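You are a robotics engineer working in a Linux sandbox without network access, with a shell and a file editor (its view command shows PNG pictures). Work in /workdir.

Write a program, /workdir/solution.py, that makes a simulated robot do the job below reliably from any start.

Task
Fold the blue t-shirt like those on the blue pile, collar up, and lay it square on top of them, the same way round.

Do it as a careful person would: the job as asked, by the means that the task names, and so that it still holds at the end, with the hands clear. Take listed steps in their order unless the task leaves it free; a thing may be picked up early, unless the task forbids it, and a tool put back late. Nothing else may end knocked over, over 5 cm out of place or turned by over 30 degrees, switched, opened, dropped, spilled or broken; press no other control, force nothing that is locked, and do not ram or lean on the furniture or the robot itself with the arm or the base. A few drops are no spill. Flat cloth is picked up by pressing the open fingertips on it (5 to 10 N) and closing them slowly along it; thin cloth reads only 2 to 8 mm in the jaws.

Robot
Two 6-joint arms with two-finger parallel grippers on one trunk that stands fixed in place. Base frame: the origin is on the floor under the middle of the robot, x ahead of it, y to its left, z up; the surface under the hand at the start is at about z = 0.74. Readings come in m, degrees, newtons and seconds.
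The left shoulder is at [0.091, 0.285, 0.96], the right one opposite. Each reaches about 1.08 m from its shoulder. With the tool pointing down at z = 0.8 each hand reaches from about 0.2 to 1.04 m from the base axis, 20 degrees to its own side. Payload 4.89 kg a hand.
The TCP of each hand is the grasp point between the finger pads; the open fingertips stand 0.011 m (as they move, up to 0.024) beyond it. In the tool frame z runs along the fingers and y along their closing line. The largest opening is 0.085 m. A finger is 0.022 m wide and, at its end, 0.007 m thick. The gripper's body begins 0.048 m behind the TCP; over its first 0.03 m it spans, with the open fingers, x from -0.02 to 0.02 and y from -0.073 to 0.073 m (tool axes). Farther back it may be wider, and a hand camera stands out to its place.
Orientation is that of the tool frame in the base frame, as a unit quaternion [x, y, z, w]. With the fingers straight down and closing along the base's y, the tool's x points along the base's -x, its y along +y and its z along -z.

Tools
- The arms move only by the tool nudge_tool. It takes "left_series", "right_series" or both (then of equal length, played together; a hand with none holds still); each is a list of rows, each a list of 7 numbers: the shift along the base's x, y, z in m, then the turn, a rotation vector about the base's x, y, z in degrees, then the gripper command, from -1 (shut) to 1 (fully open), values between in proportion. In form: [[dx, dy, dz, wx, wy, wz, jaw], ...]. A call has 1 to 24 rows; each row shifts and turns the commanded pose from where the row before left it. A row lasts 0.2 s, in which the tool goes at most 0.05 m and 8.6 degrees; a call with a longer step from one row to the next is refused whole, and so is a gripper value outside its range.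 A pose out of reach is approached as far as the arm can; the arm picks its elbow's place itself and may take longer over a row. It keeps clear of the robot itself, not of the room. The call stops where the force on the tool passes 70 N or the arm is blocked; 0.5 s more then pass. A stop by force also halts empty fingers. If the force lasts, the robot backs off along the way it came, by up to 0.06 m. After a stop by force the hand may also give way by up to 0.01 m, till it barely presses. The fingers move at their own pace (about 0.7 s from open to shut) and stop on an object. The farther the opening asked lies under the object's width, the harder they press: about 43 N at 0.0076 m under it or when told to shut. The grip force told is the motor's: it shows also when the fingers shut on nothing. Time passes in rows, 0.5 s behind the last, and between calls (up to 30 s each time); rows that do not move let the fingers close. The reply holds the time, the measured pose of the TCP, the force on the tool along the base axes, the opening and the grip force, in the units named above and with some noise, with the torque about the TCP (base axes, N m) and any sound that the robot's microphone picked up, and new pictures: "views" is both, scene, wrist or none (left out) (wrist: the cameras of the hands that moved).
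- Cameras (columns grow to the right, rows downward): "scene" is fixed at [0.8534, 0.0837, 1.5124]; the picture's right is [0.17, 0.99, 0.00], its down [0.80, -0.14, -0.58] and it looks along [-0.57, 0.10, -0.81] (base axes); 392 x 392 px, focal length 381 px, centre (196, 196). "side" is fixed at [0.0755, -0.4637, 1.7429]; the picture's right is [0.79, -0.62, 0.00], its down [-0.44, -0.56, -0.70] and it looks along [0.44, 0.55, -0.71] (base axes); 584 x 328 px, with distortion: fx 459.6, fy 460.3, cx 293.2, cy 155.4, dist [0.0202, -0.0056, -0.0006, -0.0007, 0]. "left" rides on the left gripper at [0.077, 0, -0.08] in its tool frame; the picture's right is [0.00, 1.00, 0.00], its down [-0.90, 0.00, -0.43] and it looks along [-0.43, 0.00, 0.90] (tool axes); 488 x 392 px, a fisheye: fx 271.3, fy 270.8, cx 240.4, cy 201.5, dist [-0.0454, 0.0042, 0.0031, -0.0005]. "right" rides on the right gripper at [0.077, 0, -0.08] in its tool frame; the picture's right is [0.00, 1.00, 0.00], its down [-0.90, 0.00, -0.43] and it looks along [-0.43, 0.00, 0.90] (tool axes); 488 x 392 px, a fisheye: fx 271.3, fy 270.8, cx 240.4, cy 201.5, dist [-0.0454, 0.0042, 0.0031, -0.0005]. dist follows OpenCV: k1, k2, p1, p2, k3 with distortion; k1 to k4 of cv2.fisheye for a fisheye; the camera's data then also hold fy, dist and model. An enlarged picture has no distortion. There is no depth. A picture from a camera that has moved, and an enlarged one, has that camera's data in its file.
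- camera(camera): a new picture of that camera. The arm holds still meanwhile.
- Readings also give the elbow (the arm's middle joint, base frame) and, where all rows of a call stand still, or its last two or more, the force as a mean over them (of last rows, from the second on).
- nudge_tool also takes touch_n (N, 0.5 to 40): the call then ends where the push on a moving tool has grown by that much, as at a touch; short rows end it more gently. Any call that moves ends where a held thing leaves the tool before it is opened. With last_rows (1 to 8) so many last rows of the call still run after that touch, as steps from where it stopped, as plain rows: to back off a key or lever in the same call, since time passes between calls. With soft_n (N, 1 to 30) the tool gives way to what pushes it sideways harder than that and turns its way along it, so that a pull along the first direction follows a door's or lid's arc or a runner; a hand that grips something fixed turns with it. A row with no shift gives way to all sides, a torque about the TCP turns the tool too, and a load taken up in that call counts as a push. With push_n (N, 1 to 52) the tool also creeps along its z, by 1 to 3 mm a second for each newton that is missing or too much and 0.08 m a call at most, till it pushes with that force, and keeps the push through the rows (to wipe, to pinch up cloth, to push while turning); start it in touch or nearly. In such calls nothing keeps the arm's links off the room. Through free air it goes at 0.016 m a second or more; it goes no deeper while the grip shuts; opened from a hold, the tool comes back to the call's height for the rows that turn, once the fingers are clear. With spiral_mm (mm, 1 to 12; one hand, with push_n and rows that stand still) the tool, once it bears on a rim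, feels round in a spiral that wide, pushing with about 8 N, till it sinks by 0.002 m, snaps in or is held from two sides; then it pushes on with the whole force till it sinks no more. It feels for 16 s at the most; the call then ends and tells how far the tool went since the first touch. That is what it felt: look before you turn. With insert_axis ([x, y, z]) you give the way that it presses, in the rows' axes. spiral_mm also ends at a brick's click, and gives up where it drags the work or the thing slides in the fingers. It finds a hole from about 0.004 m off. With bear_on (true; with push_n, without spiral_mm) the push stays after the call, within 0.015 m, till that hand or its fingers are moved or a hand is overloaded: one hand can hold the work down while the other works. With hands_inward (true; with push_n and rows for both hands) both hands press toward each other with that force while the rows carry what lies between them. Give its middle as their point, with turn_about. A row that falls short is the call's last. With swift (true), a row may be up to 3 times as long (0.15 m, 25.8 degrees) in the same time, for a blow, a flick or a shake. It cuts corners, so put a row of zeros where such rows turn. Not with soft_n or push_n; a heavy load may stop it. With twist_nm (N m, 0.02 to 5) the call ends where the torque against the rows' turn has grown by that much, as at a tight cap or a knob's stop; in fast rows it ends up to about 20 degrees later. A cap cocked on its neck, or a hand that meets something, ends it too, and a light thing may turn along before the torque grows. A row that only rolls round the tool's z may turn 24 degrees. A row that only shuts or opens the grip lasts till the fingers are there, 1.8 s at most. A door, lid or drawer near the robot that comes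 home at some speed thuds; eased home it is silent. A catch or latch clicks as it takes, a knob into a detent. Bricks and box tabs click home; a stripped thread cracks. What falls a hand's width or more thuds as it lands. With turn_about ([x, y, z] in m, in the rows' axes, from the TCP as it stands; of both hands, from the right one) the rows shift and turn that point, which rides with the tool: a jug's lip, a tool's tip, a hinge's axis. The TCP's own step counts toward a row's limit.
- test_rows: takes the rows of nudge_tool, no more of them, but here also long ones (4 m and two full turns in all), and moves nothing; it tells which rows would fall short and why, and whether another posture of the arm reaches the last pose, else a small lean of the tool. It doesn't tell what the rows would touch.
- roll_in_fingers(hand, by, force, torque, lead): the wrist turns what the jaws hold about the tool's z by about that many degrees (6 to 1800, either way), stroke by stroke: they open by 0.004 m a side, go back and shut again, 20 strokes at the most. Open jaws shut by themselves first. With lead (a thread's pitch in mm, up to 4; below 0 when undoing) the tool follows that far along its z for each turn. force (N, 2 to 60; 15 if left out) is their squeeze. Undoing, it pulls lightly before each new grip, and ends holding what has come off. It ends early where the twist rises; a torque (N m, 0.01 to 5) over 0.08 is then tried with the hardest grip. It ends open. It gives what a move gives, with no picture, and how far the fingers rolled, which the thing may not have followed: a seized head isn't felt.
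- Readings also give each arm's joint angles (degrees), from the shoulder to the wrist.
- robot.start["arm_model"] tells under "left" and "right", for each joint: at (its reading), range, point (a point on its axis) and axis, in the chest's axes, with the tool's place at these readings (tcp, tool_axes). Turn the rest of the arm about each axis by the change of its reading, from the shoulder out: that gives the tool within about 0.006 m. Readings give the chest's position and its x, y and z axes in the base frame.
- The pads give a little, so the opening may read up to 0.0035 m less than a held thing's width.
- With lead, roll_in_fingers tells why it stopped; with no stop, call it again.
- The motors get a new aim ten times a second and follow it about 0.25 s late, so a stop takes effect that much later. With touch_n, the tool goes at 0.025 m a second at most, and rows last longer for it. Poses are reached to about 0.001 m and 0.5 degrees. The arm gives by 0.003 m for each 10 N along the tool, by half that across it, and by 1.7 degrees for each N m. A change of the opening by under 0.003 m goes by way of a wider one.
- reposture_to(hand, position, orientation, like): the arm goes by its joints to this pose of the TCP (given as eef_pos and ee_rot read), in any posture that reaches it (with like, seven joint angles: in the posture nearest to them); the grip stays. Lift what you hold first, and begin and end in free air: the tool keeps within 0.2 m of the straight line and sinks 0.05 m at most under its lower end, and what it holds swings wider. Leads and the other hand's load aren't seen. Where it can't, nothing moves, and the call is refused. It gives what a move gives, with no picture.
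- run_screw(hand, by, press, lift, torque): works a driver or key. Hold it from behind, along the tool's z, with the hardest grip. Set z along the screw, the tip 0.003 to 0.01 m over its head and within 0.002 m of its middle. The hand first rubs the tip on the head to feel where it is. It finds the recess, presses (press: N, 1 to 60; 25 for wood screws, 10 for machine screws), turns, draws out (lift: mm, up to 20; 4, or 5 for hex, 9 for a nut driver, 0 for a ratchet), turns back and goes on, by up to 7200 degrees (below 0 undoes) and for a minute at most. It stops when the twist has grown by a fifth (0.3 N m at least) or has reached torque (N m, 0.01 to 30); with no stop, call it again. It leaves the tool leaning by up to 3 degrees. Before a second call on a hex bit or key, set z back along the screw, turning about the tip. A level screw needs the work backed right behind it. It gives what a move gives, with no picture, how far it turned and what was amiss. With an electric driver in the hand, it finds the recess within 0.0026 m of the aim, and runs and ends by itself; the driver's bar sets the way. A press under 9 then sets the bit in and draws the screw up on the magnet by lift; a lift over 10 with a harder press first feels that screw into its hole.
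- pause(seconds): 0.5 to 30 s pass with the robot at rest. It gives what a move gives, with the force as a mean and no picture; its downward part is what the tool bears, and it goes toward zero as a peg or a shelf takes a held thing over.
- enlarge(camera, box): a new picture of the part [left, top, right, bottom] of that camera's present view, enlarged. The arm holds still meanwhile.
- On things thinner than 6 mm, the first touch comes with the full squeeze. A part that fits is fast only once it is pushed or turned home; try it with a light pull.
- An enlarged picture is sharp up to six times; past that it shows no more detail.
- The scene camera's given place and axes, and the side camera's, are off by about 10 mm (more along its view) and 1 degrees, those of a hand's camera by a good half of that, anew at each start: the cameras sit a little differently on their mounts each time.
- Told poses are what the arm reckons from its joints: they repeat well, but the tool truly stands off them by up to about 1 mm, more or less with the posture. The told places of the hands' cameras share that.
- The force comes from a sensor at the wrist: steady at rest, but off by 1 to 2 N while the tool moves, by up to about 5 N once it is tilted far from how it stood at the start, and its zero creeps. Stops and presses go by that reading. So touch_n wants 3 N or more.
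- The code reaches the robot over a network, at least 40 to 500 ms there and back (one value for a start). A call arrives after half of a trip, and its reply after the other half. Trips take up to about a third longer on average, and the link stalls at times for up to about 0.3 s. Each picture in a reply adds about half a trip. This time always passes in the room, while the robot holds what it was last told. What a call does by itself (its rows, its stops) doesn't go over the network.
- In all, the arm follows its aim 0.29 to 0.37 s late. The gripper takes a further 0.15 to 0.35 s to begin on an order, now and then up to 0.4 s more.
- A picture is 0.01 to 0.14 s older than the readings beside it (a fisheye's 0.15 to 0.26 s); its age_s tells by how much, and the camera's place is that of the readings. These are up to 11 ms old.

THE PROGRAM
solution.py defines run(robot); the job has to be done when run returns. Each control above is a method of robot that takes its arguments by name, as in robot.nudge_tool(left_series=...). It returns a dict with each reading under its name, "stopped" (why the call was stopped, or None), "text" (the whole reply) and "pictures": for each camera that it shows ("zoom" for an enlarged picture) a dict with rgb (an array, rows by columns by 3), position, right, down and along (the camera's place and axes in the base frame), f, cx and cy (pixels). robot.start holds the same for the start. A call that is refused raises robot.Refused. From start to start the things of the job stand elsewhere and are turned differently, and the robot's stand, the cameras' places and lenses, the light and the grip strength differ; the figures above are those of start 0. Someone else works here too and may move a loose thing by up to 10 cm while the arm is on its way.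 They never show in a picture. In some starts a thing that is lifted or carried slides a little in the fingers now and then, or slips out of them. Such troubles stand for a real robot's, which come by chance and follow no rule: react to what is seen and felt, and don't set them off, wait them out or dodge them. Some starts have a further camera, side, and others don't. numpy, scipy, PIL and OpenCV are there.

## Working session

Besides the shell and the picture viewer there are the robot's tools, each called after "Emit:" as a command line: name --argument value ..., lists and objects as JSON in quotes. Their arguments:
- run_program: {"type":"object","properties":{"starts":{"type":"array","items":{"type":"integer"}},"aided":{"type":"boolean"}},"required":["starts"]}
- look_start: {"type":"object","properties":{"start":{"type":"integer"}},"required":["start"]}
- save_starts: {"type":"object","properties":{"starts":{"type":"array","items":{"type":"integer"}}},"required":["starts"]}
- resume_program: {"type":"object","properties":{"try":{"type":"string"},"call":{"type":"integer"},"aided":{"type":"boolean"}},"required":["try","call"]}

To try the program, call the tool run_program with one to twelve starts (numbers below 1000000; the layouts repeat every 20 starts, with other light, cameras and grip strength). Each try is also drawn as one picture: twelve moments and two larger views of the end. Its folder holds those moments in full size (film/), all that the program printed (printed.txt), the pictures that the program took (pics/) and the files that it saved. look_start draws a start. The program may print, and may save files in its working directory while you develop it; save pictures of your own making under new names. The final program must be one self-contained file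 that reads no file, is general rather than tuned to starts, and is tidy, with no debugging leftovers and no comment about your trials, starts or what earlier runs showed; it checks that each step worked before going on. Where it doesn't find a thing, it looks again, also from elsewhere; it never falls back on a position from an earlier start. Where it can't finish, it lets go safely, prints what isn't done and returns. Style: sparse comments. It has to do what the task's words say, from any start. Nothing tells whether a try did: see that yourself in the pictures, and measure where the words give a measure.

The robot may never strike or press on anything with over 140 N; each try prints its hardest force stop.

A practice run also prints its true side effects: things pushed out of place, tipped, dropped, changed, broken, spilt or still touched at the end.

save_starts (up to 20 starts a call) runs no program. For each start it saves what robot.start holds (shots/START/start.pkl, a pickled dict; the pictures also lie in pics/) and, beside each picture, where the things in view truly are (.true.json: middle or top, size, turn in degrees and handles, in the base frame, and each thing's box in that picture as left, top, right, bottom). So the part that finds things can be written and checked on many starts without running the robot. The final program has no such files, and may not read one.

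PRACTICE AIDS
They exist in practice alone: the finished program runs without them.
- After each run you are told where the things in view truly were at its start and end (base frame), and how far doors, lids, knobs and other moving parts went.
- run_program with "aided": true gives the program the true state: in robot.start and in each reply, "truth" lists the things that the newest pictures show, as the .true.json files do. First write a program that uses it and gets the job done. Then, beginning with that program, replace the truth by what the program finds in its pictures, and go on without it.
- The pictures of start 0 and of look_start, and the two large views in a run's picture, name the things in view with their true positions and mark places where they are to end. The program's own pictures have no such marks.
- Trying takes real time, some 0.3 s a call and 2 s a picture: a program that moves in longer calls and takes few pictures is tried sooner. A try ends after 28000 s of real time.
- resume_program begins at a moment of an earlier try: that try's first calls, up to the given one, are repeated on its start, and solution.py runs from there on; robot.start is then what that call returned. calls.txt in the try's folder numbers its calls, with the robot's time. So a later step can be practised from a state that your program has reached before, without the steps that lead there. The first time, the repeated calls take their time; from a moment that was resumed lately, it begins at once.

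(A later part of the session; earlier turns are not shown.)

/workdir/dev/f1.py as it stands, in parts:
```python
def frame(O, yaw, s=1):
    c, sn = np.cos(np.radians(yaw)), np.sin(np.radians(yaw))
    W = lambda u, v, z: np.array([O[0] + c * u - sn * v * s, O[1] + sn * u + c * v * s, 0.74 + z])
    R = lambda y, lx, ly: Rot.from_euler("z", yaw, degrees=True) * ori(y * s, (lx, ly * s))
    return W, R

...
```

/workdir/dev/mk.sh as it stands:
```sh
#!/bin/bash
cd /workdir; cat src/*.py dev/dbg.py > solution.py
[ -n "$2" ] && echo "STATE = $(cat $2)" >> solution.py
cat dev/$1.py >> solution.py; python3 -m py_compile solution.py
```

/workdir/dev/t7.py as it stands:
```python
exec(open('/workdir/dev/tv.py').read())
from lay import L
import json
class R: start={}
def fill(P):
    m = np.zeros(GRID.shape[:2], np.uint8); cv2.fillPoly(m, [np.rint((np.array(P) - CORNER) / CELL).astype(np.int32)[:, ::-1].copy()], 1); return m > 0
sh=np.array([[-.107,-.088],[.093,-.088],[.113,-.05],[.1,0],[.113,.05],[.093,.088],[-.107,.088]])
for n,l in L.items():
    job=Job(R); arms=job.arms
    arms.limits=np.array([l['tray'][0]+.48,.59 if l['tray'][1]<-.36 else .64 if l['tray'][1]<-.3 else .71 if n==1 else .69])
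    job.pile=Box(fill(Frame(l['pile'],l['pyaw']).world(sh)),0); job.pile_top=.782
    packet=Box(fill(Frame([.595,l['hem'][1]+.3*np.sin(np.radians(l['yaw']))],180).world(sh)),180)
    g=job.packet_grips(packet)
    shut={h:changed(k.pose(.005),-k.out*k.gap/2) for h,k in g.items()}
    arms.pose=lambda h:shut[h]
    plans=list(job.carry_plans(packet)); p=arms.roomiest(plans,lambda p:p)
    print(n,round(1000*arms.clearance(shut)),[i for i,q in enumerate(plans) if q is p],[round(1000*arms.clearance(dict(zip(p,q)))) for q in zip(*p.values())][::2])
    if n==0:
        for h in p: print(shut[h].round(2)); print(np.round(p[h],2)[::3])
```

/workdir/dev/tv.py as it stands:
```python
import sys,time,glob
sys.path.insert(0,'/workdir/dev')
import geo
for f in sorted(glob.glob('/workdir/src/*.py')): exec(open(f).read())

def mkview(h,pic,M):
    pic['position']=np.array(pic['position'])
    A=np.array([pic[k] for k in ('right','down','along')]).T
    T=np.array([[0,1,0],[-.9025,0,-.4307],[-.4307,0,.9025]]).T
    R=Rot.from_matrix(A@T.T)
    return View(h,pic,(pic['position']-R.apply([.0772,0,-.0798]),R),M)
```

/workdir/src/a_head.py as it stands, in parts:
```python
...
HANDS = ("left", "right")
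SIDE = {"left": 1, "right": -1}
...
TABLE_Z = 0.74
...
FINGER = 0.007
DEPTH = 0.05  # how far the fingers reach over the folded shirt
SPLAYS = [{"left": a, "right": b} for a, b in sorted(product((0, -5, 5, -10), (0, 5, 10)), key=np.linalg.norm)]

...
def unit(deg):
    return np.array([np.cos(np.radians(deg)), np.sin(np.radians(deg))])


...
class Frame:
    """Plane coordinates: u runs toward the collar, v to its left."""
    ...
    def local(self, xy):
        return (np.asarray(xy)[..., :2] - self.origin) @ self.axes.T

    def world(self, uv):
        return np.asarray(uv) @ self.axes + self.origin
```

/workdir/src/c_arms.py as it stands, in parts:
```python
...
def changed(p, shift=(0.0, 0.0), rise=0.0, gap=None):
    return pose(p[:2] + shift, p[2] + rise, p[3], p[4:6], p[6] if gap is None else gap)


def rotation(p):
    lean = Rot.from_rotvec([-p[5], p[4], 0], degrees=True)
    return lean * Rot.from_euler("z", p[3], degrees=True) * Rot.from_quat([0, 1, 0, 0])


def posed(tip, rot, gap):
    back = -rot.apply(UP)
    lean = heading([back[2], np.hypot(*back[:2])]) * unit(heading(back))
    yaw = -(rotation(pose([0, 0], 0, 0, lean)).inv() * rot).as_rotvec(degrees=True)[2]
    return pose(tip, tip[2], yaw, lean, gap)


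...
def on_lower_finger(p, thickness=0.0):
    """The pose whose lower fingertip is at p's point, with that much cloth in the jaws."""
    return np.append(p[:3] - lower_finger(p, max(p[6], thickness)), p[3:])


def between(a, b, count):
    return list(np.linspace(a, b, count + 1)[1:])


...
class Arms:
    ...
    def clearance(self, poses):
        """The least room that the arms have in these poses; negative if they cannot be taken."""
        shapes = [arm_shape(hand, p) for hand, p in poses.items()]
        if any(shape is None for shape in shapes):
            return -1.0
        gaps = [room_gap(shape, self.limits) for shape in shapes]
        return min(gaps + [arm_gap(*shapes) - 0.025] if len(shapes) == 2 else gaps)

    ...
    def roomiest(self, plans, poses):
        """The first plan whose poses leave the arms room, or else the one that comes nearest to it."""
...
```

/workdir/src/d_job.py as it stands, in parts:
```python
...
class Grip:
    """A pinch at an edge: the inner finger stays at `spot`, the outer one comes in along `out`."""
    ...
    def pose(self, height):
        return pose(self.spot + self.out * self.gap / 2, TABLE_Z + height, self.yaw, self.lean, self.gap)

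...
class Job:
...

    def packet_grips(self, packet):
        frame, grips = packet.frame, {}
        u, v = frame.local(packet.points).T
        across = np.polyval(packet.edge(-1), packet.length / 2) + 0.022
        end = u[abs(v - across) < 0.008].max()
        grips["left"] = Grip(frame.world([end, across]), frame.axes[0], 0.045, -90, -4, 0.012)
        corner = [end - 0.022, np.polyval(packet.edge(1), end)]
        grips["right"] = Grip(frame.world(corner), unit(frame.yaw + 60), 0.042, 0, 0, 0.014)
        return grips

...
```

```bash
cd /workdir && sed -i 's/unit(frame.yaw + 60), 0.042, 0, 0, 0.014)/unit(frame.yaw + 60), 0.042, 90, 0, 0.014)/' src/d_job.py && python3 dev/t7.py | head -50 && bash dev/mk.sh e11 runs/010_start0/s2.json
```

```text
0 8 [12] [11, 44, 69, 71, 71, 71, 68, 59, 59, 58, 59, 46, 31]
[ 5.3e-01  2.0e-01  7.4e-01 -9.0e+01 -2.0e+00  4.0e+00  6.0e-02]
[[   0.54    0.2     0.78  -90.      0.     -0.      0.  ]
 [   0.57    0.2     0.87  -90.      0.     -0.      0.  ]
 [   0.64    0.2     0.93  -90.      0.     -0.      0.  ]
 [   0.7     0.2     1.    -90.     -0.      0.      0.  ]
 [   0.52    0.42    1.    -87.39    9.52  -11.44    0.  ]
 [   0.4     0.56    0.98  -85.65   15.87  -19.07    0.  ]
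 [   0.48    0.56    0.95  -94.37   25.26  -19.88    0.  ]
 [   0.55    0.56    0.89 -102.36   34.96  -18.54    0.  ]
 [   0.57    0.56    0.81 -108.31   45.57  -15.08    0.  ]]
[ 5.30e-01  9.00e-02  7.40e-01  1.50e+02 -1.00e+00 -1.73e+00  6.00e-02]
[[ 5.3000e-01  9.0000e-02  7.8000e-01  1.4924e+02  4.9200e+00 -8.6600e+00
   0.0000e+00]
 [ 5.7000e-01  9.0000e-02  8.7000e-01  1.3772e+02  1.5170e+01 -3.4290e+01
   0.0000e+00]
 [ 6.4000e-01  9.0000e-02  9.3000e-01  1.1234e+02  1.0860e+01 -5.4990e+01
   0.0000e+00]
 [ 7.0000e-01  9.0000e-02  1.0000e+00  9.0000e+01 -0.0000e+00 -6.0000e+01
   0.0000e+00]
 [ 5.2000e-01  3.0000e-01  1.0000e+00  9.7930e+01  1.3390e+01 -6.7290e+01
   0.0000e+00]
 [ 4.0000e-01  4.4000e-01  9.8000e-01  1.0322e+02  2.2320e+01 -7.2150e+01
   0.0000e+00]
 [ 4.9000e-01  4.4000e-01  9.5000e-01  6.5750e+01  7.5300e+00 -7.4640e+01
   0.0000e+00]
 [ 5.5000e-01  4.5000e-01  8.9000e-01  3.5290e+01  2.6200e+00 -6.2720e+01
   0.0000e+00]
 [ 5.7000e-01  4.5000e-01  8.1000e-01  1.6690e+01  1.3780e+01 -4.5980e+01
   0.0000e+00]]
1 8 [12] [11, 44, 69, 71, 71, 71, 68, 41, 40, 39, 35, 30, 13]
2 8 [16] [11, 44, 69, 71, 71, 70, 60, 38, 37, 36, 34, 19, -2]
3 8 [20] [11, 44, 69, 71, 71, 70, 61, 40, 39, 38, 40, 44, 25]
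4 8 [8] [11, 44, 69, 71, 71, 70, 61, 39, 38, 38, 40, 27, 5]
5 8 [16] [11, 44, 69, 71, 71, 70, 61, 38, 37, 36, 38, 25, -1]
6 8 [0] [11, 44, 69, 71, 71, 70, 67, 37, 44, 48, 48, 44, 37]
7 8 [0] [11, 44, 69, 71, 71, 70, 66, 33, 39, 52, 57, 59, 46]
8 8 [0] [11, 44, 69, 71, 71, 70, 67, 56, 56, 56, 57, 56, 46]
9 8 [8] [11, 44, 69, 71, 71, 70, 61, 39, 38, 38, 40, 34, 15]
10 8 [16] [11, 44, 69, 71, 71, 70, 60, 38, 37, 36, 38, 28, 7]
11 8 [16] [11, 44, 69, 71, 71, 70, 60, 38, 37, 36, 34, 13, -11]
12 8 [20] [11, 44, 69, 71, 71, 70, 59, 40, 39, 38, 40, 44, 37]
13 8 [16] [11, 44, 69, 71, 71, 70, 60, 38, 37, 36, 30, 9, -15]
14 8 [0] [11, 44, 69, 71, 71, 70, 67, 57, 56, 56, 46, 30, 14]
15 8 [2] [11, 44, 69, 71, 71, 71, 67, 52, 59, 57, 56, 52, 37]
16 8 [8] [11, 44, 69, 71, 71, 70, 60, 39, 38, 38, 34, 21, 3]
17 8 [16] [11, 44, 69, 71, 71, 69, 61, 38, 37, 36, 36, 10, -18]
18 8 [0] [11, 44, 69, 71, 71, 70, 65, 56, 56, 56, 57, 59, 46]
19 8 [0] [11, 44, 69, 71, 71, 70, 67, 57, 56, 56, 57, 59, 46]
```

Emit:
resume_program --try "runs/010_start0" --call 28 --aided true

```text
start 0: the program ran to its end; ended at 172 s after 59 calls; force stops 0; side effects: none; picture: runs/014_start0/film.png
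truly, at the start (base frame, m): blue t-shirt middle [0.548, 0.139, 0.742], its own corners (two of the hem, then the upper outer ends) [[0.314, -0.024, 0.742], [0.319, 0.309, 0.742], [0.666, 0.39, 0.743], [0.659, -0.115, 0.743]], the middle of its top edge [0.751, 0.136, 0.742], 100% lying open; folded blue t-shirt middle [0.497, 0.495, 0.771], turned -88.0 degrees; folded blue t-shirt middle [0.507, 0.5, 0.75], turned -91.0 degrees; white order tray middle [0.5, -0.285, 0.76], turned -90.0 degrees
truly, at the end (base frame, m): blue t-shirt middle [0.532, 0.507, 0.802], its own corners (two of the hem, then the upper outer ends) [[0.611, 0.532, 0.818], [0.613, 0.476, 0.794], [0.553, 0.555, 0.801], [0.511, 0.468, 0.796]], the middle of its top edge [0.61, 0.516, 0.824], 20% lying open; folded blue t-shirt middle [0.497, 0.495, 0.771], turned -88.0 degrees; folded blue t-shirt middle [0.507, 0.5, 0.75], turned -91.0 degrees; white order tray middle [0.5, -0.285, 0.76], turned -90.0 degrees
```

```bash
cd /workdir && d=$(ls -d runs/* | tail -1); echo $d; cat $d/log.txt | cut -c1-260; python3 dev/sheet.py - ; cat dev/sheet.py dev/pick.py
```

```text
runs/014_start0
   TRUTH {'corners': [[0.313, 0.215, 0.742], [0.316, 0.047, 0.753], [0.739, 0.049, 0.749], [0.738, 0.227, 0.75]], 'top_z': 0.765, 'own_corners': [[0.329, 0.106, 0.755], [0.33, 0.158, 0.76], [0.655, 0.085, 0.76], [0.642, 0.176, 0.756]], 'lies_open': 0.52, 'neck
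c[0.532, 0.133] yaw1.3 L0.433 W0.174 taper0.005 fill1.01 over0.009
[70.2|141] n17 l:[0.322, 0.194, 0.81][-89, -2, 3] F1.2 g42.5/0 r:[0.326, 0.062, 0.81][91, -2, -3] F-0.4 g42.5/0 
[71.7|143] n2 l:[0.323, 0.193, 0.748][-89, -2, 3] F0.6 g42.5/0 r:[0.325, 0.063, 0.748][91, -2, -3] F-0.1 g42.5/0 
[73.7|152] n5P l:[0.323, 0.193, 0.743][-89, -2, 3] F3.8 g42.5/0 r:[0.326, 0.063, 0.741][91, -2, -3] F5.7 g42.5/1 
[75.7|162] n5P l:[0.324, 0.193, 0.742][-89, -2, 3] F6.4 g42.5/1 r:[0.326, 0.063, 0.741][91, -2, -3] F5.7 g42.5/2 
[78.1|176] n7P l:[0.344, 0.193, 0.745][-89, -2, 3] F6.3 g3.1/43 r:[0.346, 0.064, 0.744][91, -2, -3] F5.7 g3.1/43 
[83.2|207] n20 l:[0.662, 0.201, 0.772][-89, 22, 0] F0.3 g3.1/43 r:[0.665, 0.069, 0.771][91, 22, 1] F1.2 g3.1/43 
[86.0|220] n9 l:[0.672, 0.202, 0.83][-89, 22, 1] F0.2 g40.6/0 r:[0.675, 0.071, 0.83][92, 22, 1] F1.0 g40.6/0 
[90.2|224] n16 l:[0.594, 0.248, 0.98][0, 8, 0] F0.5 g85.0/0 r:[0.594, 0.019, 0.98][0, 8, 0] F-0.4 g84.6/0 
   TRUTH {'corners': [[0.49, 0.211, 0.763], [0.495, 0.047, 0.762], [0.702, 0.053, 0.747], [0.693, 0.232, 0.747]], 'top_z': 0.78, 'own_corners': [[0.689, 0.104, 0.746], [0.684, 0.184, 0.747], [0.619, 0.084, 0.755], [0.601, 0.177, 0.753]], 'lies_open': 0.27, 'ne
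c[0.597, 0.135] yaw4.1 L0.216 W0.176 taper0.007 fill0.99 over0.007
[96.0|230] n17 l:[0.499, 0.281, 1.02][0, 0, 0] F-0.5 g85.0/0 r:[0.597, 0.135, 0.756][-88, 0, 0] F0.2 g84.6/0 
[98.0|239] n5P r:[0.597, 0.135, 0.748][-88, 0, 0] F-0.7 g84.6/0 
[100.0|247] n5P r:[0.597, 0.135, 0.739][-88, 0, 0] F0.7 g85.0/1 
[102.1|256] n5P r:[0.597, 0.135, 0.736][-88, 0, 0] F3.3 g85.0/1 
[107.9|288] n24P r:[0.597, 0.135, 0.735][74, 0, 0] F3.9 g85.0/1 
[109.3|296] n2P r:[0.597, 0.135, 0.735][88, 0, 0] F3.7 g85.0/2 
[111.0|302] n3 r:[0.597, 0.135, 0.793][88, 0, 0] F-1.0 g84.6/0 
[115.2|304] n16 l:[0.618, 0.251, 0.98][0, 8, 0] F0.6 g85.0/0 r:[0.617, 0.02, 0.98][0, 8, 0] F-0.3 g84.6/0 
   TRUTH {'corners': [[0.49, 0.051, 0.748], [0.692, 0.045, 0.753], [0.71, 0.206, 0.763], [0.505, 0.23, 0.748]], 'top_z': 0.781, 'own_corners': [[0.51, 0.178, 0.747], [0.505, 0.098, 0.746], [0.582, 0.188, 0.755], [0.588, 0.094, 0.753]], 'lies_open': 0.27, 'neck
c[0.598, 0.132] yaw176.2 L0.221 W0.176 taper0.005 fill0.99 over0.009
DUMP s4 115.2
clear 0.03691329354589372
[122.4|309] n24 l:[0.51, 0.204, 0.811][-94, -2, 4] F1.1 g57.3/0 r:[0.514, 0.061, 0.811][146, -1, -1] F0.2 g56.6/0 
[123.9|311] n2 l:[0.511, 0.205, 0.747][-94, -2, 4] F1.0 g57.3/0 r:[0.514, 0.06, 0.748][146, -1, -1] F-0.2 g56.6/0 
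[125.9|321] n5P l:[0.511, 0.205, 0.743][-94, -2, 4] F4.6 g57.3/1 r:[0.514, 0.061, 0.742][146, -2, -2] F5.1 g56.9/1 
[128.3|335] n7P l:[0.539, 0.204, 0.748][-94, -2, 4] F6.2 g3.9/43 r:[0.53, 0.083, 0.747][147, -1, -2] F7.5 g7.0/23 
   TRUTH {'corners': [[0.48, 0.098, 0.752], [0.691, 0.045, 0.753], [0.708, 0.207, 0.763], [0.522, 0.216, 0.745]], 'top_z': 0.781, 'own_corners': [[0.518, 0.178, 0.755], [0.509, 0.107, 0.744], [0.582, 0.187, 0.755], [0.588, 0.094, 0.753]], 'lies_open': 0.24, 'n
   TRUTH {'corners': [[0.48, 0.098, 0.752], [0.691, 0.045, 0.753], [0.708, 0.207, 0.763], [0.522, 0.216, 0.745]], 'top_z': 0.781, 'own_corners': [[0.518, 0.178, 0.755], [0.509, 0.107, 0.744], [0.582, 0.187, 0.755], [0.588, 0.094, 0.753]], 'lies_open': 0.24, 'n
clear [0.015, 0.031, 0.048, 0.065, 0.073, 0.074, 0.075, 0.075, 0.075, 0.075]
[136.0|377] n20 l:[0.713, 0.192, 1.004][-94, 0, 0] F-0.3 g3.9/42 r:[0.704, 0.072, 1.004][86, -3, -60] F1.1 g6.6/20 
   TRUTH {'corners': [[0.684, 0.056, 0.857], [0.725, 0.045, 0.861], [0.769, 0.202, 0.839], [0.704, 0.217, 0.994]], 'top_z': 1.032, 'own_corners': [[0.694, 0.169, 1.013], [0.7, 0.1, 1.026], [0.713, 0.188, 0.94], [0.704, 0.099, 0.927]], 'lies_open': 0.09, 'neck'
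   TRUTH {'corners': [[0.686, 0.058, 0.867], [0.729, 0.045, 0.861], [0.772, 0.202, 0.841], [0.704, 0.217, 0.994]], 'top_z': 1.031, 'own_corners': [[0.694, 0.168, 1.013], [0.7, 0.1, 1.026], [0.714, 0.188, 0.94], [0.706, 0.099, 0.927]], 'lies_open': 0.1, 'neck':
clear [0.075, 0.074, 0.072, 0.069, 0.062]
[142.9|406] n20 l:[0.392, 0.558, 1.005][-85, 16, -19] F0.7 g3.9/43 r:[0.399, 0.437, 1.007][104, 23, -72] F3.4 g6.6/21 
   TRUTH {'corners': [[0.381, 0.423, 0.861], [0.422, 0.417, 0.865], [0.44, 0.584, 0.842], [0.379, 0.58, 1.003]], 'top_z': 1.036, 'own_corners': [[0.377, 0.528, 1.008], [0.389, 0.459, 1.033], [0.391, 0.556, 0.945], [0.39, 0.464, 0.928]], 'lies_open': 0.1, 'neck
   TRUTH {'corners': [[0.382, 0.425, 0.872], [0.425, 0.417, 0.866], [0.442, 0.585, 0.843], [0.379, 0.58, 1.003]], 'top_z': 1.036, 'own_corners': [[0.377, 0.528, 1.008], [0.389, 0.459, 1.033], [0.392, 0.556, 0.945], [0.392, 0.464, 0.928]], 'lies_open': 0.1, 'ne
clear [0.062, 0.062, 0.062, 0.062, 0.059]
[147.5|427] n9 l:[0.505, 0.563, 0.939][-96, 29, -20] F0.1 g3.9/43 r:[0.511, 0.441, 0.94][55, 6, -72] F3.0 g6.6/20 
   TRUTH {'corners': [[0.448, 0.43, 0.796], [0.51, 0.411, 0.947], [0.546, 0.573, 0.796], [0.48, 0.598, 0.826]], 'top_z': 0.97, 'own_corners': [[0.488, 0.533, 0.945], [0.522, 0.466, 0.962], [0.505, 0.56, 0.875], [0.495, 0.468, 0.845]], 'lies_open': 0.1, 'neck':
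   TRUTH {'corners': [[0.448, 0.43, 0.796], [0.51, 0.411, 0.947], [0.546, 0.573, 0.797], [0.48, 0.598, 0.826]], 'top_z': 0.971, 'own_corners': [[0.487, 0.533, 0.945], [0.522, 0.466, 0.962], [0.505, 0.56, 0.875], [0.495, 0.468, 0.845]], 'lies_open': 0.1, 'neck'
clear [0.052, 0.045, 0.038, 0.03, 0.022]
[152.3|462] n10 l:[0.566, 0.566, 0.807][-107, 46, -14] F1.0 g3.9/43 r:[0.573, 0.444, 0.806][18, 14, -46] F2.7 g6.2/20 
   TRUTH {'corners': [[0.448, 0.431, 0.797], [0.576, 0.423, 0.828], [0.585, 0.58, 0.817], [0.485, 0.602, 0.805]], 'top_z': 0.841, 'own_corners': [[0.563, 0.544, 0.827], [0.599, 0.467, 0.812], [0.549, 0.553, 0.791], [0.51, 0.468, 0.794]], 'lies_open': 0.17, 'ne
   TRUTH {'corners': [[0.448, 0.431, 0.797], [0.576, 0.423, 0.828], [0.585, 0.58, 0.817], [0.485, 0.601, 0.805]], 'top_z': 0.841, 'own_corners': [[0.563, 0.544, 0.827], [0.599, 0.467, 0.812], [0.549, 0.553, 0.791], [0.51, 0.468, 0.794]], 'lies_open': 0.17, 'ne
clear [0.02, 0.019, 0.018, 0.018]
[155.9|488] n4 l:[0.552, 0.57, 0.817][-107, 46, -14] F0.1 g40.2/0 r:[0.569, 0.458, 0.816][18, 14, -45] F1.0 g40.2/0 
   TRUTH {'corners': [[0.448, 0.431, 0.797], [0.605, 0.429, 0.81], [0.587, 0.576, 0.79], [0.483, 0.602, 0.805]], 'top_z': 0.852, 'own_corners': [[0.556, 0.551, 0.833], [0.609, 0.483, 0.798], [0.548, 0.554, 0.794], [0.51, 0.468, 0.795]], 'lies_open': 0.18, 'nec
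   TRUTH {'corners': [[0.448, 0.431, 0.797], [0.605, 0.429, 0.81], [0.587, 0.576, 0.79], [0.483, 0.602, 0.805]], 'top_z': 0.852, 'own_corners': [[0.556, 0.551, 0.833], [0.609, 0.483, 0.798], [0.548, 0.554, 0.794], [0.51, 0.468, 0.795]], 'lies_open': 0.18, 'nec
clear [0.027, 0.028]
[160.3|518] n8 l:[0.6, 0.555, 0.867][-107, 46, -14] F0.7 g40.2/0 r:[0.583, 0.41, 0.867][18, 14, -45] F1.8 g40.2/0 
   TRUTH {'corners': [[0.448, 0.431, 0.797], [0.608, 0.418, 0.788], [0.61, 0.589, 0.805], [0.483, 0.602, 0.805]], 'top_z': 0.835, 'own_corners': [[0.611, 0.532, 0.818], [0.613, 0.476, 0.794], [0.553, 0.555, 0.801], [0.511, 0.468, 0.796]], 'lies_open': 0.2, 'ne
   TRUTH {'corners': [[0.448, 0.431, 0.797], [0.608, 0.418, 0.788], [0.61, 0.589, 0.805], [0.483, 0.602, 0.805]], 'top_z': 0.835, 'own_corners': [[0.611, 0.532, 0.818], [0.613, 0.476, 0.794], [0.553, 0.555, 0.801], [0.511, 0.468, 0.796]], 'lies_open': 0.2, 'ne
[166.7|530] n18 l:[0.514, 0.485, 0.982][0, 18, -5] F-0.5 g85.0/0 r:[0.45, -0.18, 1.021][0, 0, 0] F-0.6 g85.0/0 
   TRUTH {'corners': [[0.448, 0.431, 0.797], [0.608, 0.418, 0.788], [0.61, 0.589, 0.805], [0.483, 0.602, 0.805]], 'top_z': 0.835, 'own_corners': [[0.611, 0.532, 0.818], [0.613, 0.476, 0.794], [0.553, 0.555, 0.801], [0.511, 0.468, 0.796]], 'lies_open': 0.2, 'ne
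end c[0.52, 0.51] yaw19.0 L0.281 W0.179 taper-0.056 fill0.90 over0.032
[171.2|534] n11 l:[0.552, 0.347, 0.842][0, 0, -60] F0.4 g85.0/0 r:[0.45, -0.18, 1.021][0, 0, 0] F-0.9 g85.0/0 
   TRUTH {'corners': [[0.448, 0.431, 0.797], [0.608, 0.418, 0.788], [0.61, 0.589, 0.805], [0.483, 0.602, 0.805]], 'top_z': 0.835, 'own_corners': [[0.611, 0.532, 0.818], [0.613, 0.476, 0.794], [0.553, 0.555, 0.801], [0.511, 0.468, 0.796]], 'lies_open': 0.2, 'ne
/workdir/runs/014_start0 31
import sys,glob,cv2,numpy as np,os
def sheet(files,out,cols=4,w=400,h=320):
    ims=[]
    for f in files:
        im=cv2.imread(f); s=min(w/im.shape[1],h/im.shape[0]); im=cv2.resize(im,None,fx=s,fy=s,interpolation=cv2.INTER_AREA if s<1 else cv2.INTER_CUBIC)
        c=np.zeros((h,w,3),np.uint8); c[:im.shape[0],:im.shape[1]]=im[:h,:w]
        cv2.putText(c,os.path.basename(f)[:-4],(3,14),0,.5,(0,0,255),1); ims.append(c)
    while len(ims)%cols: ims.append(np.zeros((h,w,3),np.uint8))
    cv2.imwrite(out,np.vstack([np.hstack(ims[i:i+cols]) for i in range(0,len(ims),cols)]))
if __name__=='__main__':
    d=sorted(glob.glob('/workdir/runs/*'))[-1] if len(sys.argv)<2 or sys.argv[1]=='-' else glob.glob(f'/workdir/runs/{sys.argv[1]}*')[0]
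    fs=[f for f in sorted(glob.glob(d+'/pics/*.png')) if not os.path.basename(f).startswith('000')]
    if len(sys.argv)>2: fs=eval('fs['+sys.argv[2]+']')
    cols=int(sys.argv[3]) if len(sys.argv)>3 else 4
    print(d,len(fs)); sheet(fs,'/workdir/my/s.png',cols,1440//cols,int(1440//cols*.8))
import sys,glob; sys.path.insert(0,'/workdir/dev')
from sheet import sheet
d=sorted(glob.glob('/workdir/runs/*'))[-1] if sys.argv[1]=='-' else glob.glob(f'/workdir/runs/{sys.argv[1]}*')[0]
sheet([glob.glob(f'{d}/pics/{int(n):03d}_*.png')[0] for n in sys.argv[2:]],'/workdir/my/s2.png',3,488,392)
```

View /workdir/my/s.png

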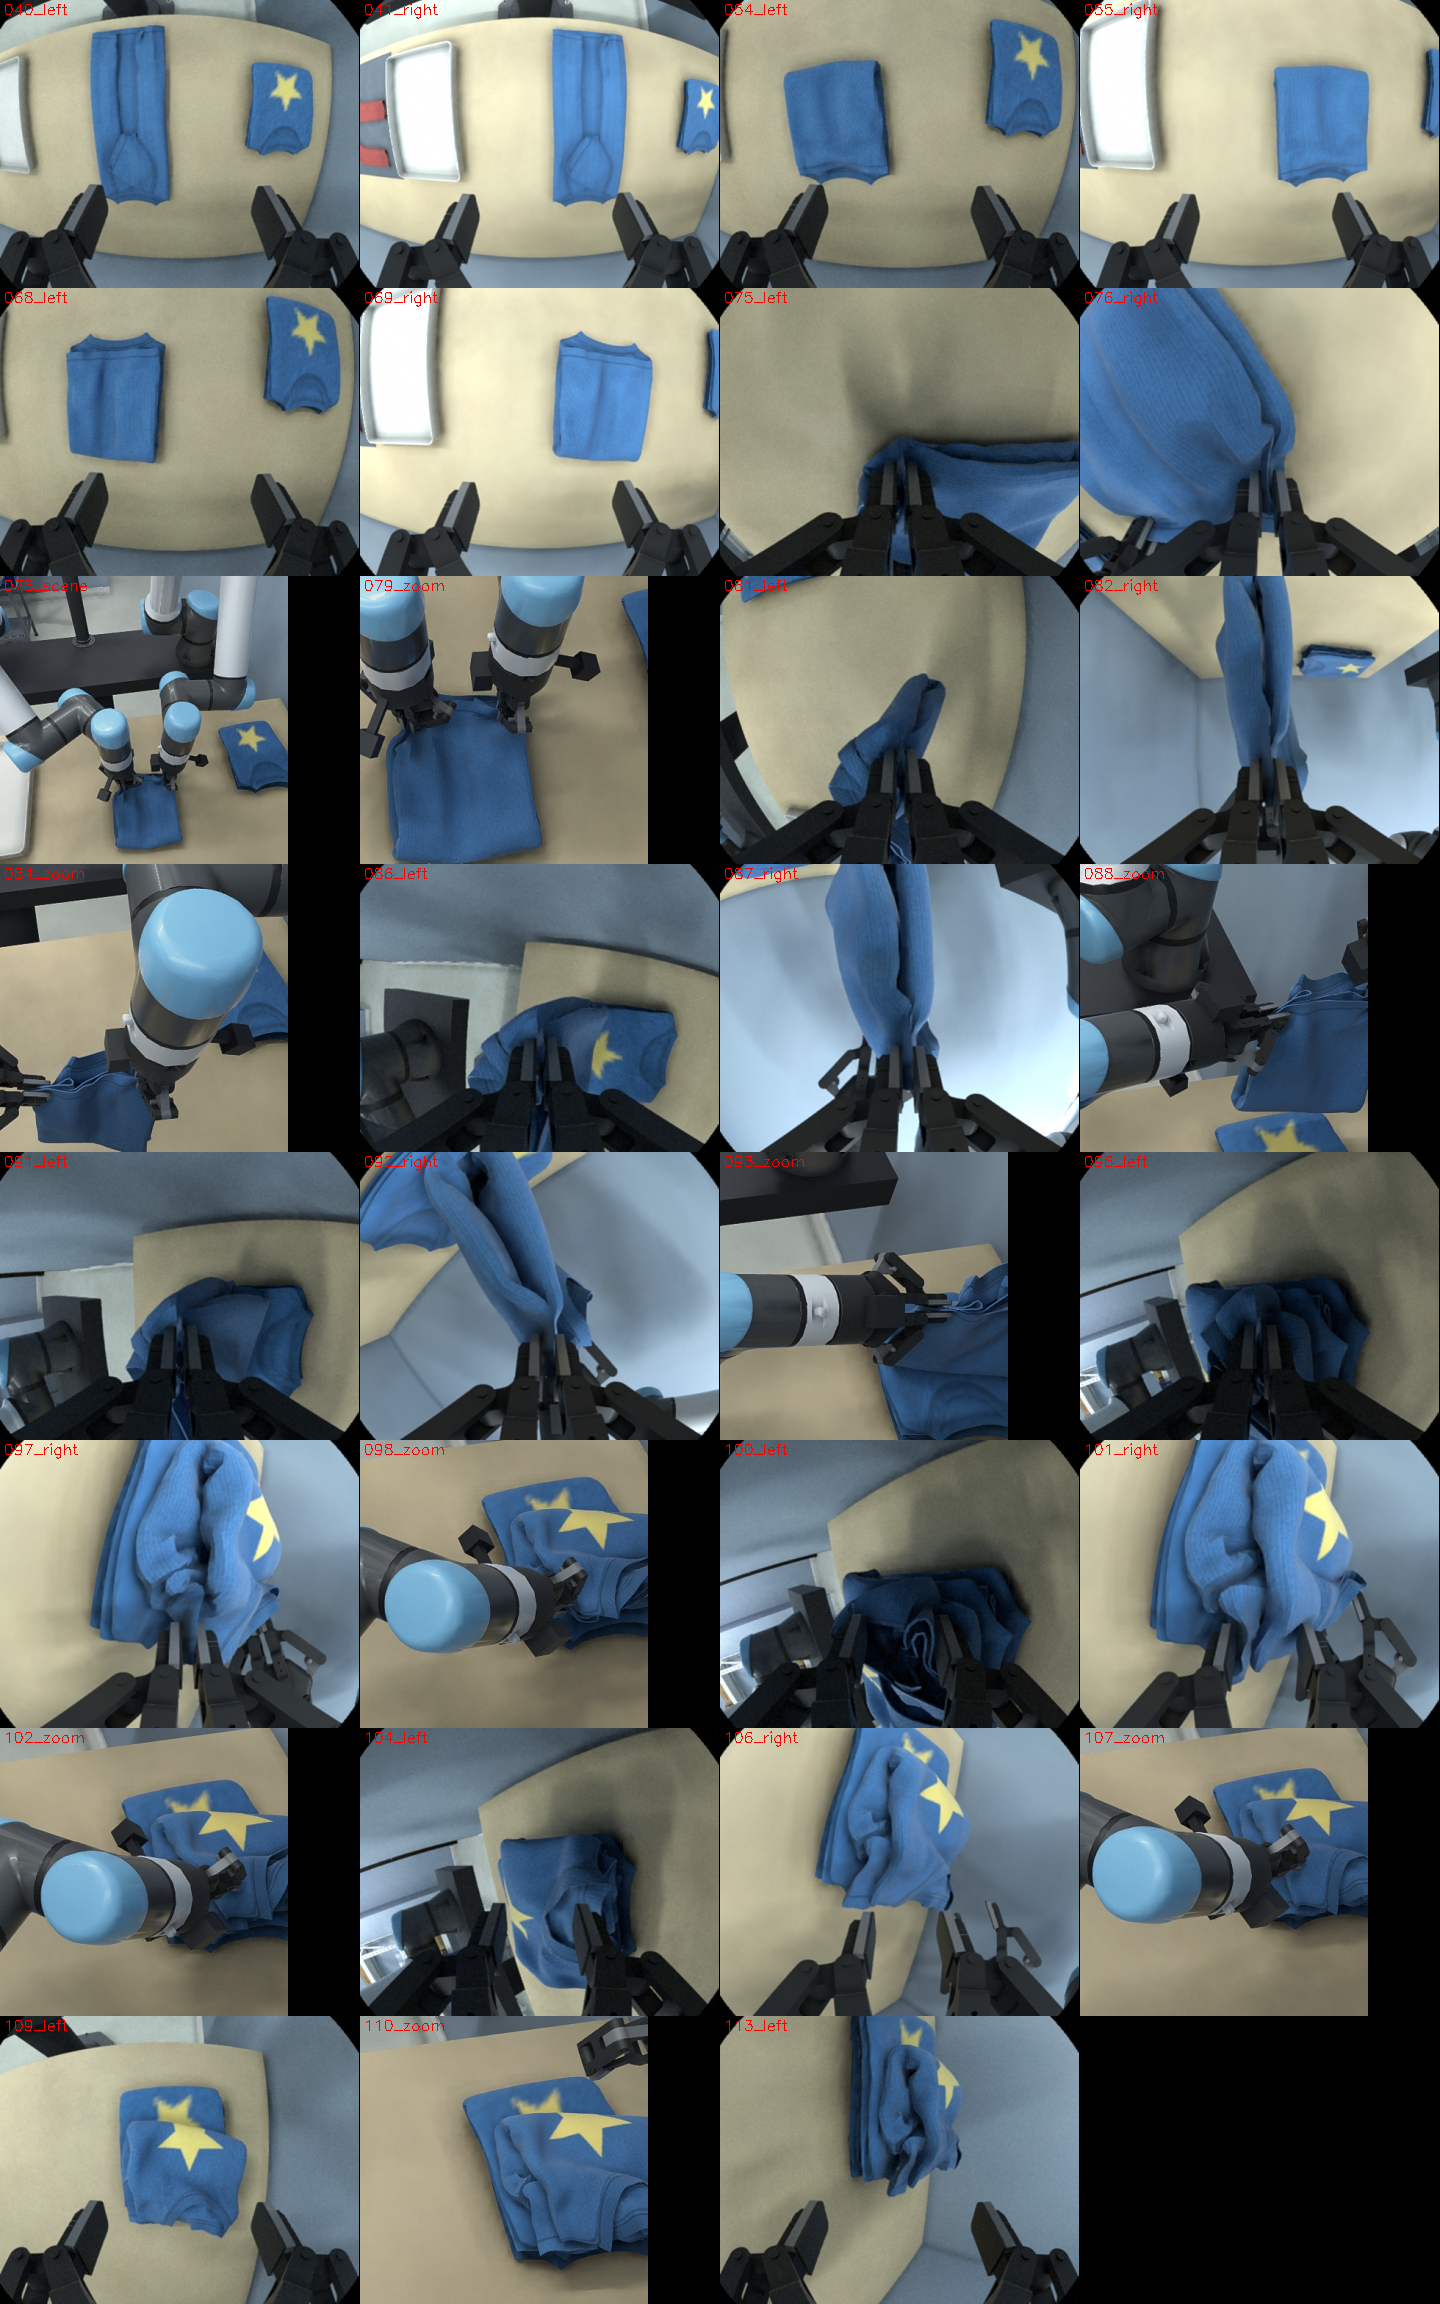

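```bash
cd /workdir && python3 dev/pick.py 014 75 76 79 84 88 93 100 110 113; grep TRUTH runs/014_start0/log.txt | sed 's/.*lies_open/lies_open/' | uniq; cat runs/014_start0/calls.txt | sed -n 28,60p | cut -c1-100
```

```text
lies_open': 0.52, 'neck': [0.746, 0.138, 0.742]}
lies_open': 0.27, 'neck': [0.705, 0.142, 0.742]}
lies_open': 0.27, 'neck': [0.489, 0.142, 0.742]}
lies_open': 0.24, 'neck': [0.501, 0.149, 0.751]}
lies_open': 0.09, 'neck': [0.663, 0.153, 1.003]}
lies_open': 0.1, 'neck': [0.663, 0.153, 1.002]}
lies_open': 0.1, 'neck': [0.348, 0.511, 1.008]}
lies_open': 0.1, 'neck': [0.348, 0.51, 1.008]}
lies_open': 0.1, 'neck': [0.469, 0.514, 0.941]}
lies_open': 0.1, 'neck': [0.469, 0.514, 0.942]}
lies_open': 0.17, 'neck': [0.575, 0.529, 0.832]}
lies_open': 0.18, 'neck': [0.568, 0.54, 0.834]}
lies_open': 0.2, 'neck': [0.61, 0.517, 0.824]}
lies_open': 0.2, 'neck': [0.61, 0.516, 0.824]}
28 64.3 s nudge_tool
29 64.7 s camera
30 65.3 s camera
31 70.2 s nudge_tool
32 71.7 s nudge_tool
33 73.7 s nudge_tool
34 75.7 s nudge_tool
35 78.1 s nudge_tool
36 83.2 s nudge_tool
37 86.0 s nudge_tool
38 90.2 s nudge_tool
39 90.6 s camera
40 91.2 s camera
41 96.0 s nudge_tool
42 98.0 s nudge_tool
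43 100.0 s nudge_tool
44 102.1 s nudge_tool
45 107.9 s nudge_tool
46 109.3 s nudge_tool
47 111.0 s nudge_tool
48 115.2 s nudge_tool
49 115.6 s camera
50 116.2 s camera
51 122.4 s nudge_tool
52 123.9 s nudge_tool
53 125.9 s nudge_tool
54 128.3 s nudge_tool
55 128.7 s camera
56 129.3 s camera
57 129.9 s camera
58 130.5 s enlarge
59 136.0 s nudge_tool
60 136.4 s camera
```

View /workdir/my/s2.png

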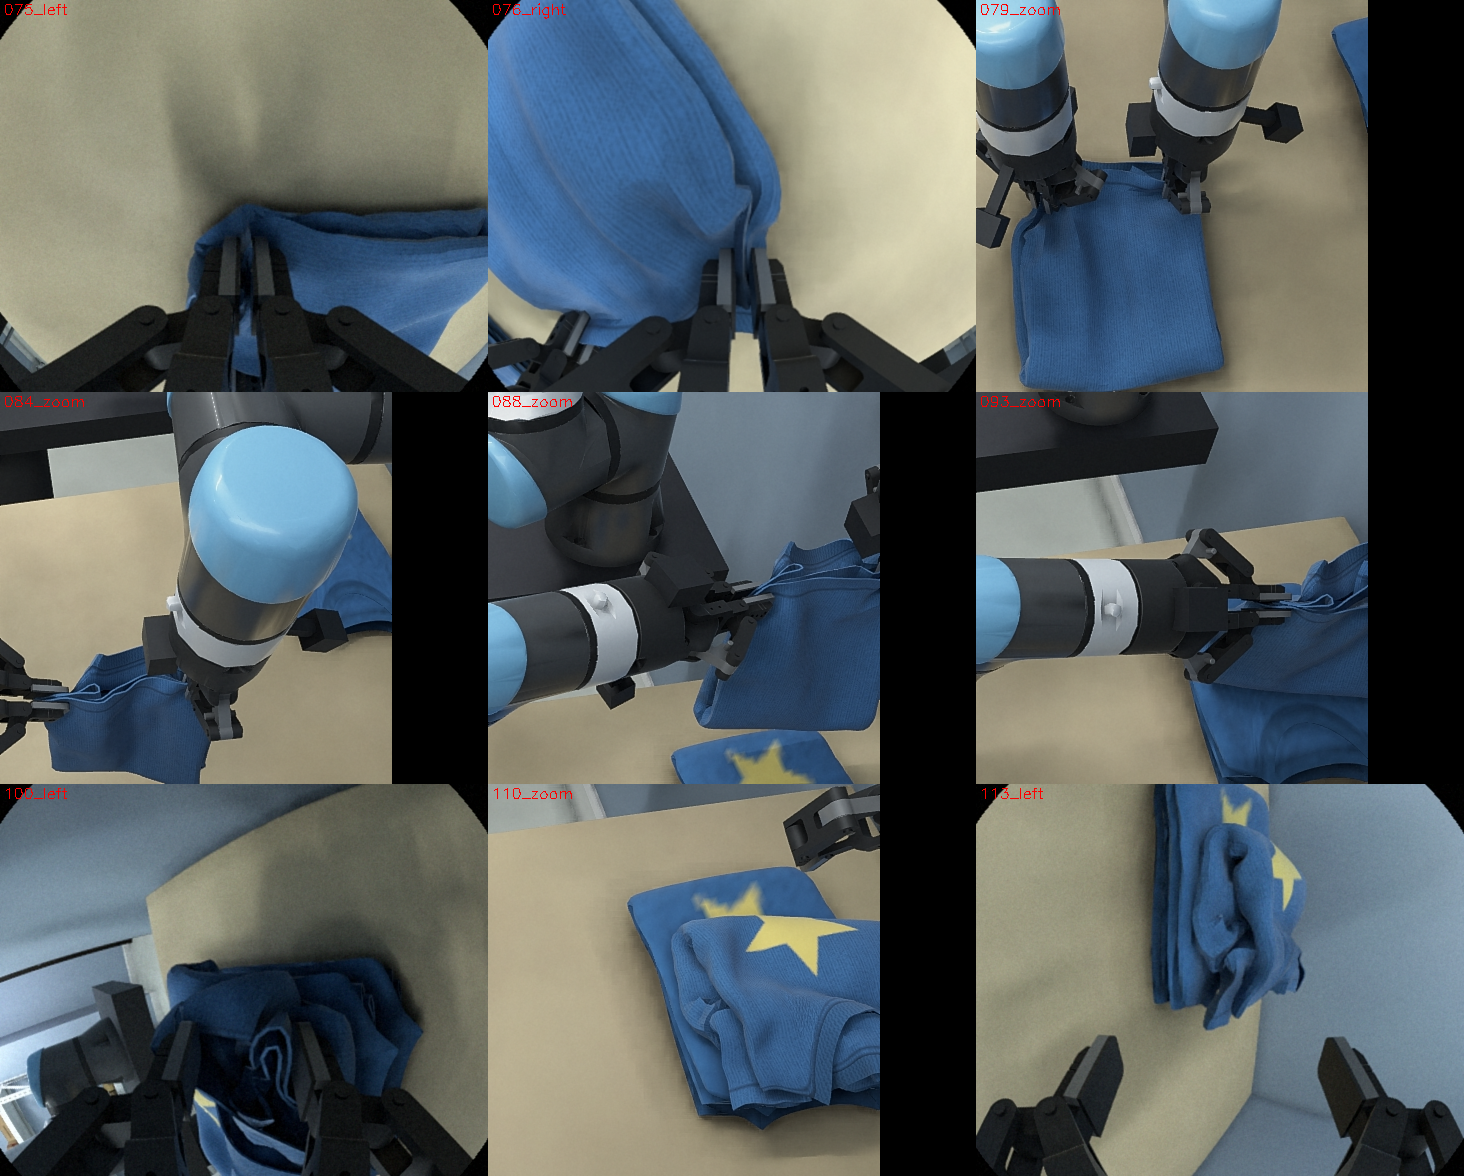

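```bash
cd /workdir && python3 - <<'E'
s=open('src/d_job.py').read()
i=s.index('    def packet_grips')
s=s[:i]+'''    def packet_grip(self, packet, hand):
        """A pinch through all layers at a corner of the collar end."""
        side, (slant, back, inward) = -SIDE[hand], CORNER_GRIPS[hand]
        u, v = packet.frame.local(packet.points).T
        edge = np.polyval(packet.edge(side), packet.length / 2)
        spot = packet.frame.world([u.max() - back, edge - side * inward])
        lane = Frame(spot, packet.frame.yaw + slant)
        along, across = lane.local(packet.points).T
        bite = along[abs(across) < 0.014].max()
        return Grip(lane.world([bite, 0]), lane.axes[0], bite, 90 * side, -4 * (hand == "left"), 0.012)

    def carry_plans(self, packet):
        """Ways to lift the packet by its collar end and to lay it, folded end first, on the pile."""
        grips = {hand: self.packet_grip(packet, hand) for hand in HANDS}
        table = Frame(packet.frame.world([-packet.length / 2, 0]), packet.frame.yaw - 180)
        pile = Frame(self.pile.frame.world([-packet.length / 2, 0]), self.pile.frame.yaw)

        def at(hand, frame, uv, z, pitch, bend, roll=0.0):
            turn = Rot.from_euler("xz", [roll, frame.yaw], degrees=True)
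            turn *= Rot.from_euler("zy", [-CORNER_GRIPS[hand][0], -pitch], degrees=True)
            return posed([*frame.world(uv), z], turn * rotation(pose([0, 0], 0, -90 * SIDE[hand], (90 - bend, 0))), 0)

        def plan(hand, roll, tilt, rest):
            reach, v = table.local(grips[hand].spot) * [-1, 1]
            high = self.pile_top + reach + 0.04
            path = [at(hand, table, [-reach * unit(a)[0] ** 1.3, v], TABLE_Z + 0.004 + reach * unit(a)[1], 180 - a, a - 90)
                    for a in range(10, 90, 10)]
            path += [at(hand, table, [0, v], high, 90, 0)]
            path += between(path[-1], at(hand, pile, [-0.01, v], high, 90, -tilt, roll), 5)
            for t in np.linspace(0, 1, 10):
                u, height = (reach + 0.022) * t - 0.01, 0.024 + (reach - 0.03) * (1 - t ** 1.15)
                path += [at(hand, pile, [u, v], self.pile_top + height, 90 * (1 - t), (rest + tilt) * t - tilt, roll)]
            free = on_lower_finger(changed(path[-1], rise=-0.003, gap=0.04))
            away = unit(pile.yaw - CORNER_GRIPS[hand][0])
            return grips[hand], path, between(path[-1], free, 3) + [free, changed(free, 0.04 * away, 0.004), changed(free, 0.045 * away, 0.05)]

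        for rolls, tilt, rest in product(((20, 0), (30, 0), (10, 0), (40, 0), (30, 14), (40, 14), (45, 26)), (15, 35), (42, 55, 68)):
            yield {hand: plan(hand, roll, tilt, rest) for hand, roll in zip(HANDS, rolls)}
'''
open('src/d_job.py','w').write(s)
s=open('src/a_head.py').read()
s=s.replace('DEPTH = 0.05  # how far the fingers reach over the folded shirt\n','CORNER_GRIPS = {"left": (-15, 0.055, 0.024), "right": (60, 0.055, 0.036)}  # slant, inset from end and side\n')
open('src/a_head.py','w').write(s)
s=open('dev/t7.py').read()
i=s.index('    g=job.packet_grips')
s=s[:i]+'''    P=lambda plan:{h:[g.pose(.12),g.pose(0)]+arc[1::2]+lv[-2:] for h,(g,arc,lv) in plan.items()}
    plans=list(job.carry_plans(packet)); p=arms.roomiest(plans,P)
    print(n,[i for i,q in enumerate(plans) if q is p],[round(1000*arms.clearance(dict(zip(p,q)))) for q in zip(*P(p).values())], arms.limits, l['pile'], l['pyaw'])
    if n==0:
        np.set_printoptions(suppress=True)
        for h in p: print(np.round(P(p)[h],2))
'''
open('dev/t7.py','w').write(s)
E
python3 dev/t7.py
```

```text
0 [24] [34, 34, 27, 66, 71, 72, 72, 70, 63, 61, 53, 37, 25, 13, 11, 10] [0.98 0.69] [0.497 0.495] 2.0
[[   0.51    0.21    0.86 -105.     -0.9     4.38    0.06]
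 [   0.51    0.21    0.74 -105.     -0.9     4.38    0.06]
 [   0.55    0.2     0.8  -104.1     0.63    5.08    0.  ]
 [   0.59    0.2     0.85 -101.52    0.97    9.58    0.  ]
 [   0.63    0.2     0.89  -97.53    0.85   12.95    0.  ]
 [   0.69    0.2     0.91  -92.62    0.34   14.77    0.  ]
 [   0.64    0.27    0.99  -89.27    3.12    9.16    0.  ]
 [   0.51    0.41    0.99  -87.8     9.36   -2.52    0.  ]
 [   0.38    0.56    0.99  -86.33   15.59  -14.2     0.  ]
 [   0.4     0.56    0.93  -83.27   18.9   -13.32    0.  ]
 [   0.44    0.56    0.9   -77.12   25.5   -11.85    0.  ]
 [   0.48    0.56    0.87  -71.13   32.22  -10.76    0.  ]
 [   0.52    0.56    0.84  -65.54   39.2   -10.      0.  ]
 [   0.56    0.56    0.81  -60.56   46.54   -9.46    0.  ]
 [   0.59    0.56    0.82  -60.56   46.54   -9.46    0.04]
 [   0.59    0.56    0.86  -60.56   46.54   -9.46    0.04]]
[[  0.52   0.06   0.86 150.    -1.    -1.73   0.06]
 [  0.52   0.06   0.74 150.    -1.    -1.73   0.06]
 [  0.55   0.09   0.8  146.96   9.39 -17.31   0.  ]
 [  0.59   0.09   0.85 137.72  15.17 -34.29   0.  ]
 [  0.63   0.09   0.89 122.2   14.23 -49.3    0.  ]
 [  0.69   0.09   0.91 101.45   5.89 -58.7    0.  ]
 [  0.64   0.16   0.99  92.6    4.42 -62.24   0.  ]
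 [  0.51   0.3    0.99  97.81  13.27 -66.72   0.  ]
 [  0.38   0.44   0.99 103.02  22.12 -71.2    0.  ]
 [  0.4    0.44   0.93  93.34  20.53 -73.3    0.  ]
 [  0.44   0.44   0.9   73.98  16.97 -73.96   0.  ]
 [  0.48   0.44   0.87  56.84  15.88 -70.09   0.  ]
 [  0.53   0.44   0.84  43.64  19.33 -62.98   0.  ]
 [  0.57   0.45   0.81  34.97  27.41 -53.85   0.  ]
 [  0.58   0.42   0.82  34.97  27.41 -53.85   0.04]
 [  0.58   0.42   0.87  34.97  27.41 -53.85   0.04]]
1 [37] [34, 34, 27, 66, 71, 72, 71, 67, 44, 30, 11, 17, 33, 24, 37, 42] [0.98 0.71] [0.454 0.545] 2.0
2 [34] [34, 34, 27, 66, 71, 72, 71, 68, 30, 23, 12, 6, 5, 9, 5, 4] [0.88 0.59] [0.353 0.444] 6.0
3 [0] [34, 34, 27, 66, 71, 72, 71, 70, 22, 11, -9, -27, -42, -1000, -1000, -1000] [0.98 0.64] [0.571 0.452] 8.0
4 [26] [34, 34, 27, 66, 71, 72, 71, 69, 47, 40, 31, 26, 25, 8, 21, 19] [0.88 0.59] [0.484 0.4  ] 11.0
5 [26] [34, 34, 27, 66, 71, 72, 71, 69, 66, 62, 46, 35, 28, 8, 17, 15] [0.88 0.64] [0.442 0.458] 15.0
6 [6] [34, 34, 27, 66, 71, 72, 71, 69, 22, 28, 25, 20, 19, 19, 21, 20] [0.93 0.59] [0.398 0.418] -8.0
7 [6] [34, 34, 27, 66, 71, 72, 71, 68, 18, 18, 21, 27, 36, 34, 51, 51] [0.93 0.59] [0.537 0.415] -15.0
8 [1] [34, 34, 27, 66, 71, 72, 72, 70, 19, 14, 8, 8, 13, 22, 22, 21] [0.93 0.59] [0.455 0.395] -6.0
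9 [26] [34, 34, 27, 66, 71, 72, 71, 70, 34, 28, 21, 19, 22, 8, 25, 23] [0.93 0.59] [0.471 0.42 ] 4.0
10 [26] [34, 34, 27, 66, 71, 72, 71, 70, 20, 25, 29, 22, 20, 8, 16, 15] [0.88 0.59] [0.377 0.427] 7.0
11 [37] [34, 34, 27, 66, 71, 72, 71, 67, 44, 30, 12, 22, 25, 14, 9, 7] [0.93 0.59] [0.401 0.429] 11.0
12 [0] [34, 34, 27, 66, 71, 72, 71, 69, 12, 10, 9, 11, 17, -1000, -1000, -1000] [1.03 0.69] [0.617 0.508] -12.0
13 [37] [34, 34, 27, 66, 71, 72, 71, 67, 44, 31, 14, 29, 21, 10, 5, 3] [0.93 0.59] [0.52  0.424] 12.0
14 [7] [34, 34, 27, 66, 71, 72, 71, 69, 64, 65, 52, 42, 35, 7, 25, 24] [0.93 0.59] [0.382 0.373] 8.0
15 [9] [34, 34, 27, 66, 71, 72, 71, 69, 19, 12, 46, 34, 25, 20, 16, 14] [0.88 0.69] [0.344 0.5  ] 2.0
16 [31] [34, 34, 27, 66, 71, 72, 71, 68, 35, 32, 24, 19, 17, 17, 15, 14] [0.93 0.59] [0.512 0.444] 1.0
17 [38] [34, 34, 27, 66, 71, 72, 70, 66, 44, 45, 32, 39, 29, 0, 22, 27] [0.88 0.59] [0.497 0.395] 20.0
18 [0] [34, 34, 27, 66, 71, 72, 71, 69, 20, 17, 17, 24, 36, 49, 55, 55] [0.93 0.59] [0.432 0.392] -17.0
19 [0] [34, 34, 27, 66, 71, 72, 72, 70, 33, 34, 24, 16, 12, 10, 9, 8] [0.98 0.69] [0.508 0.496] -5.0
```

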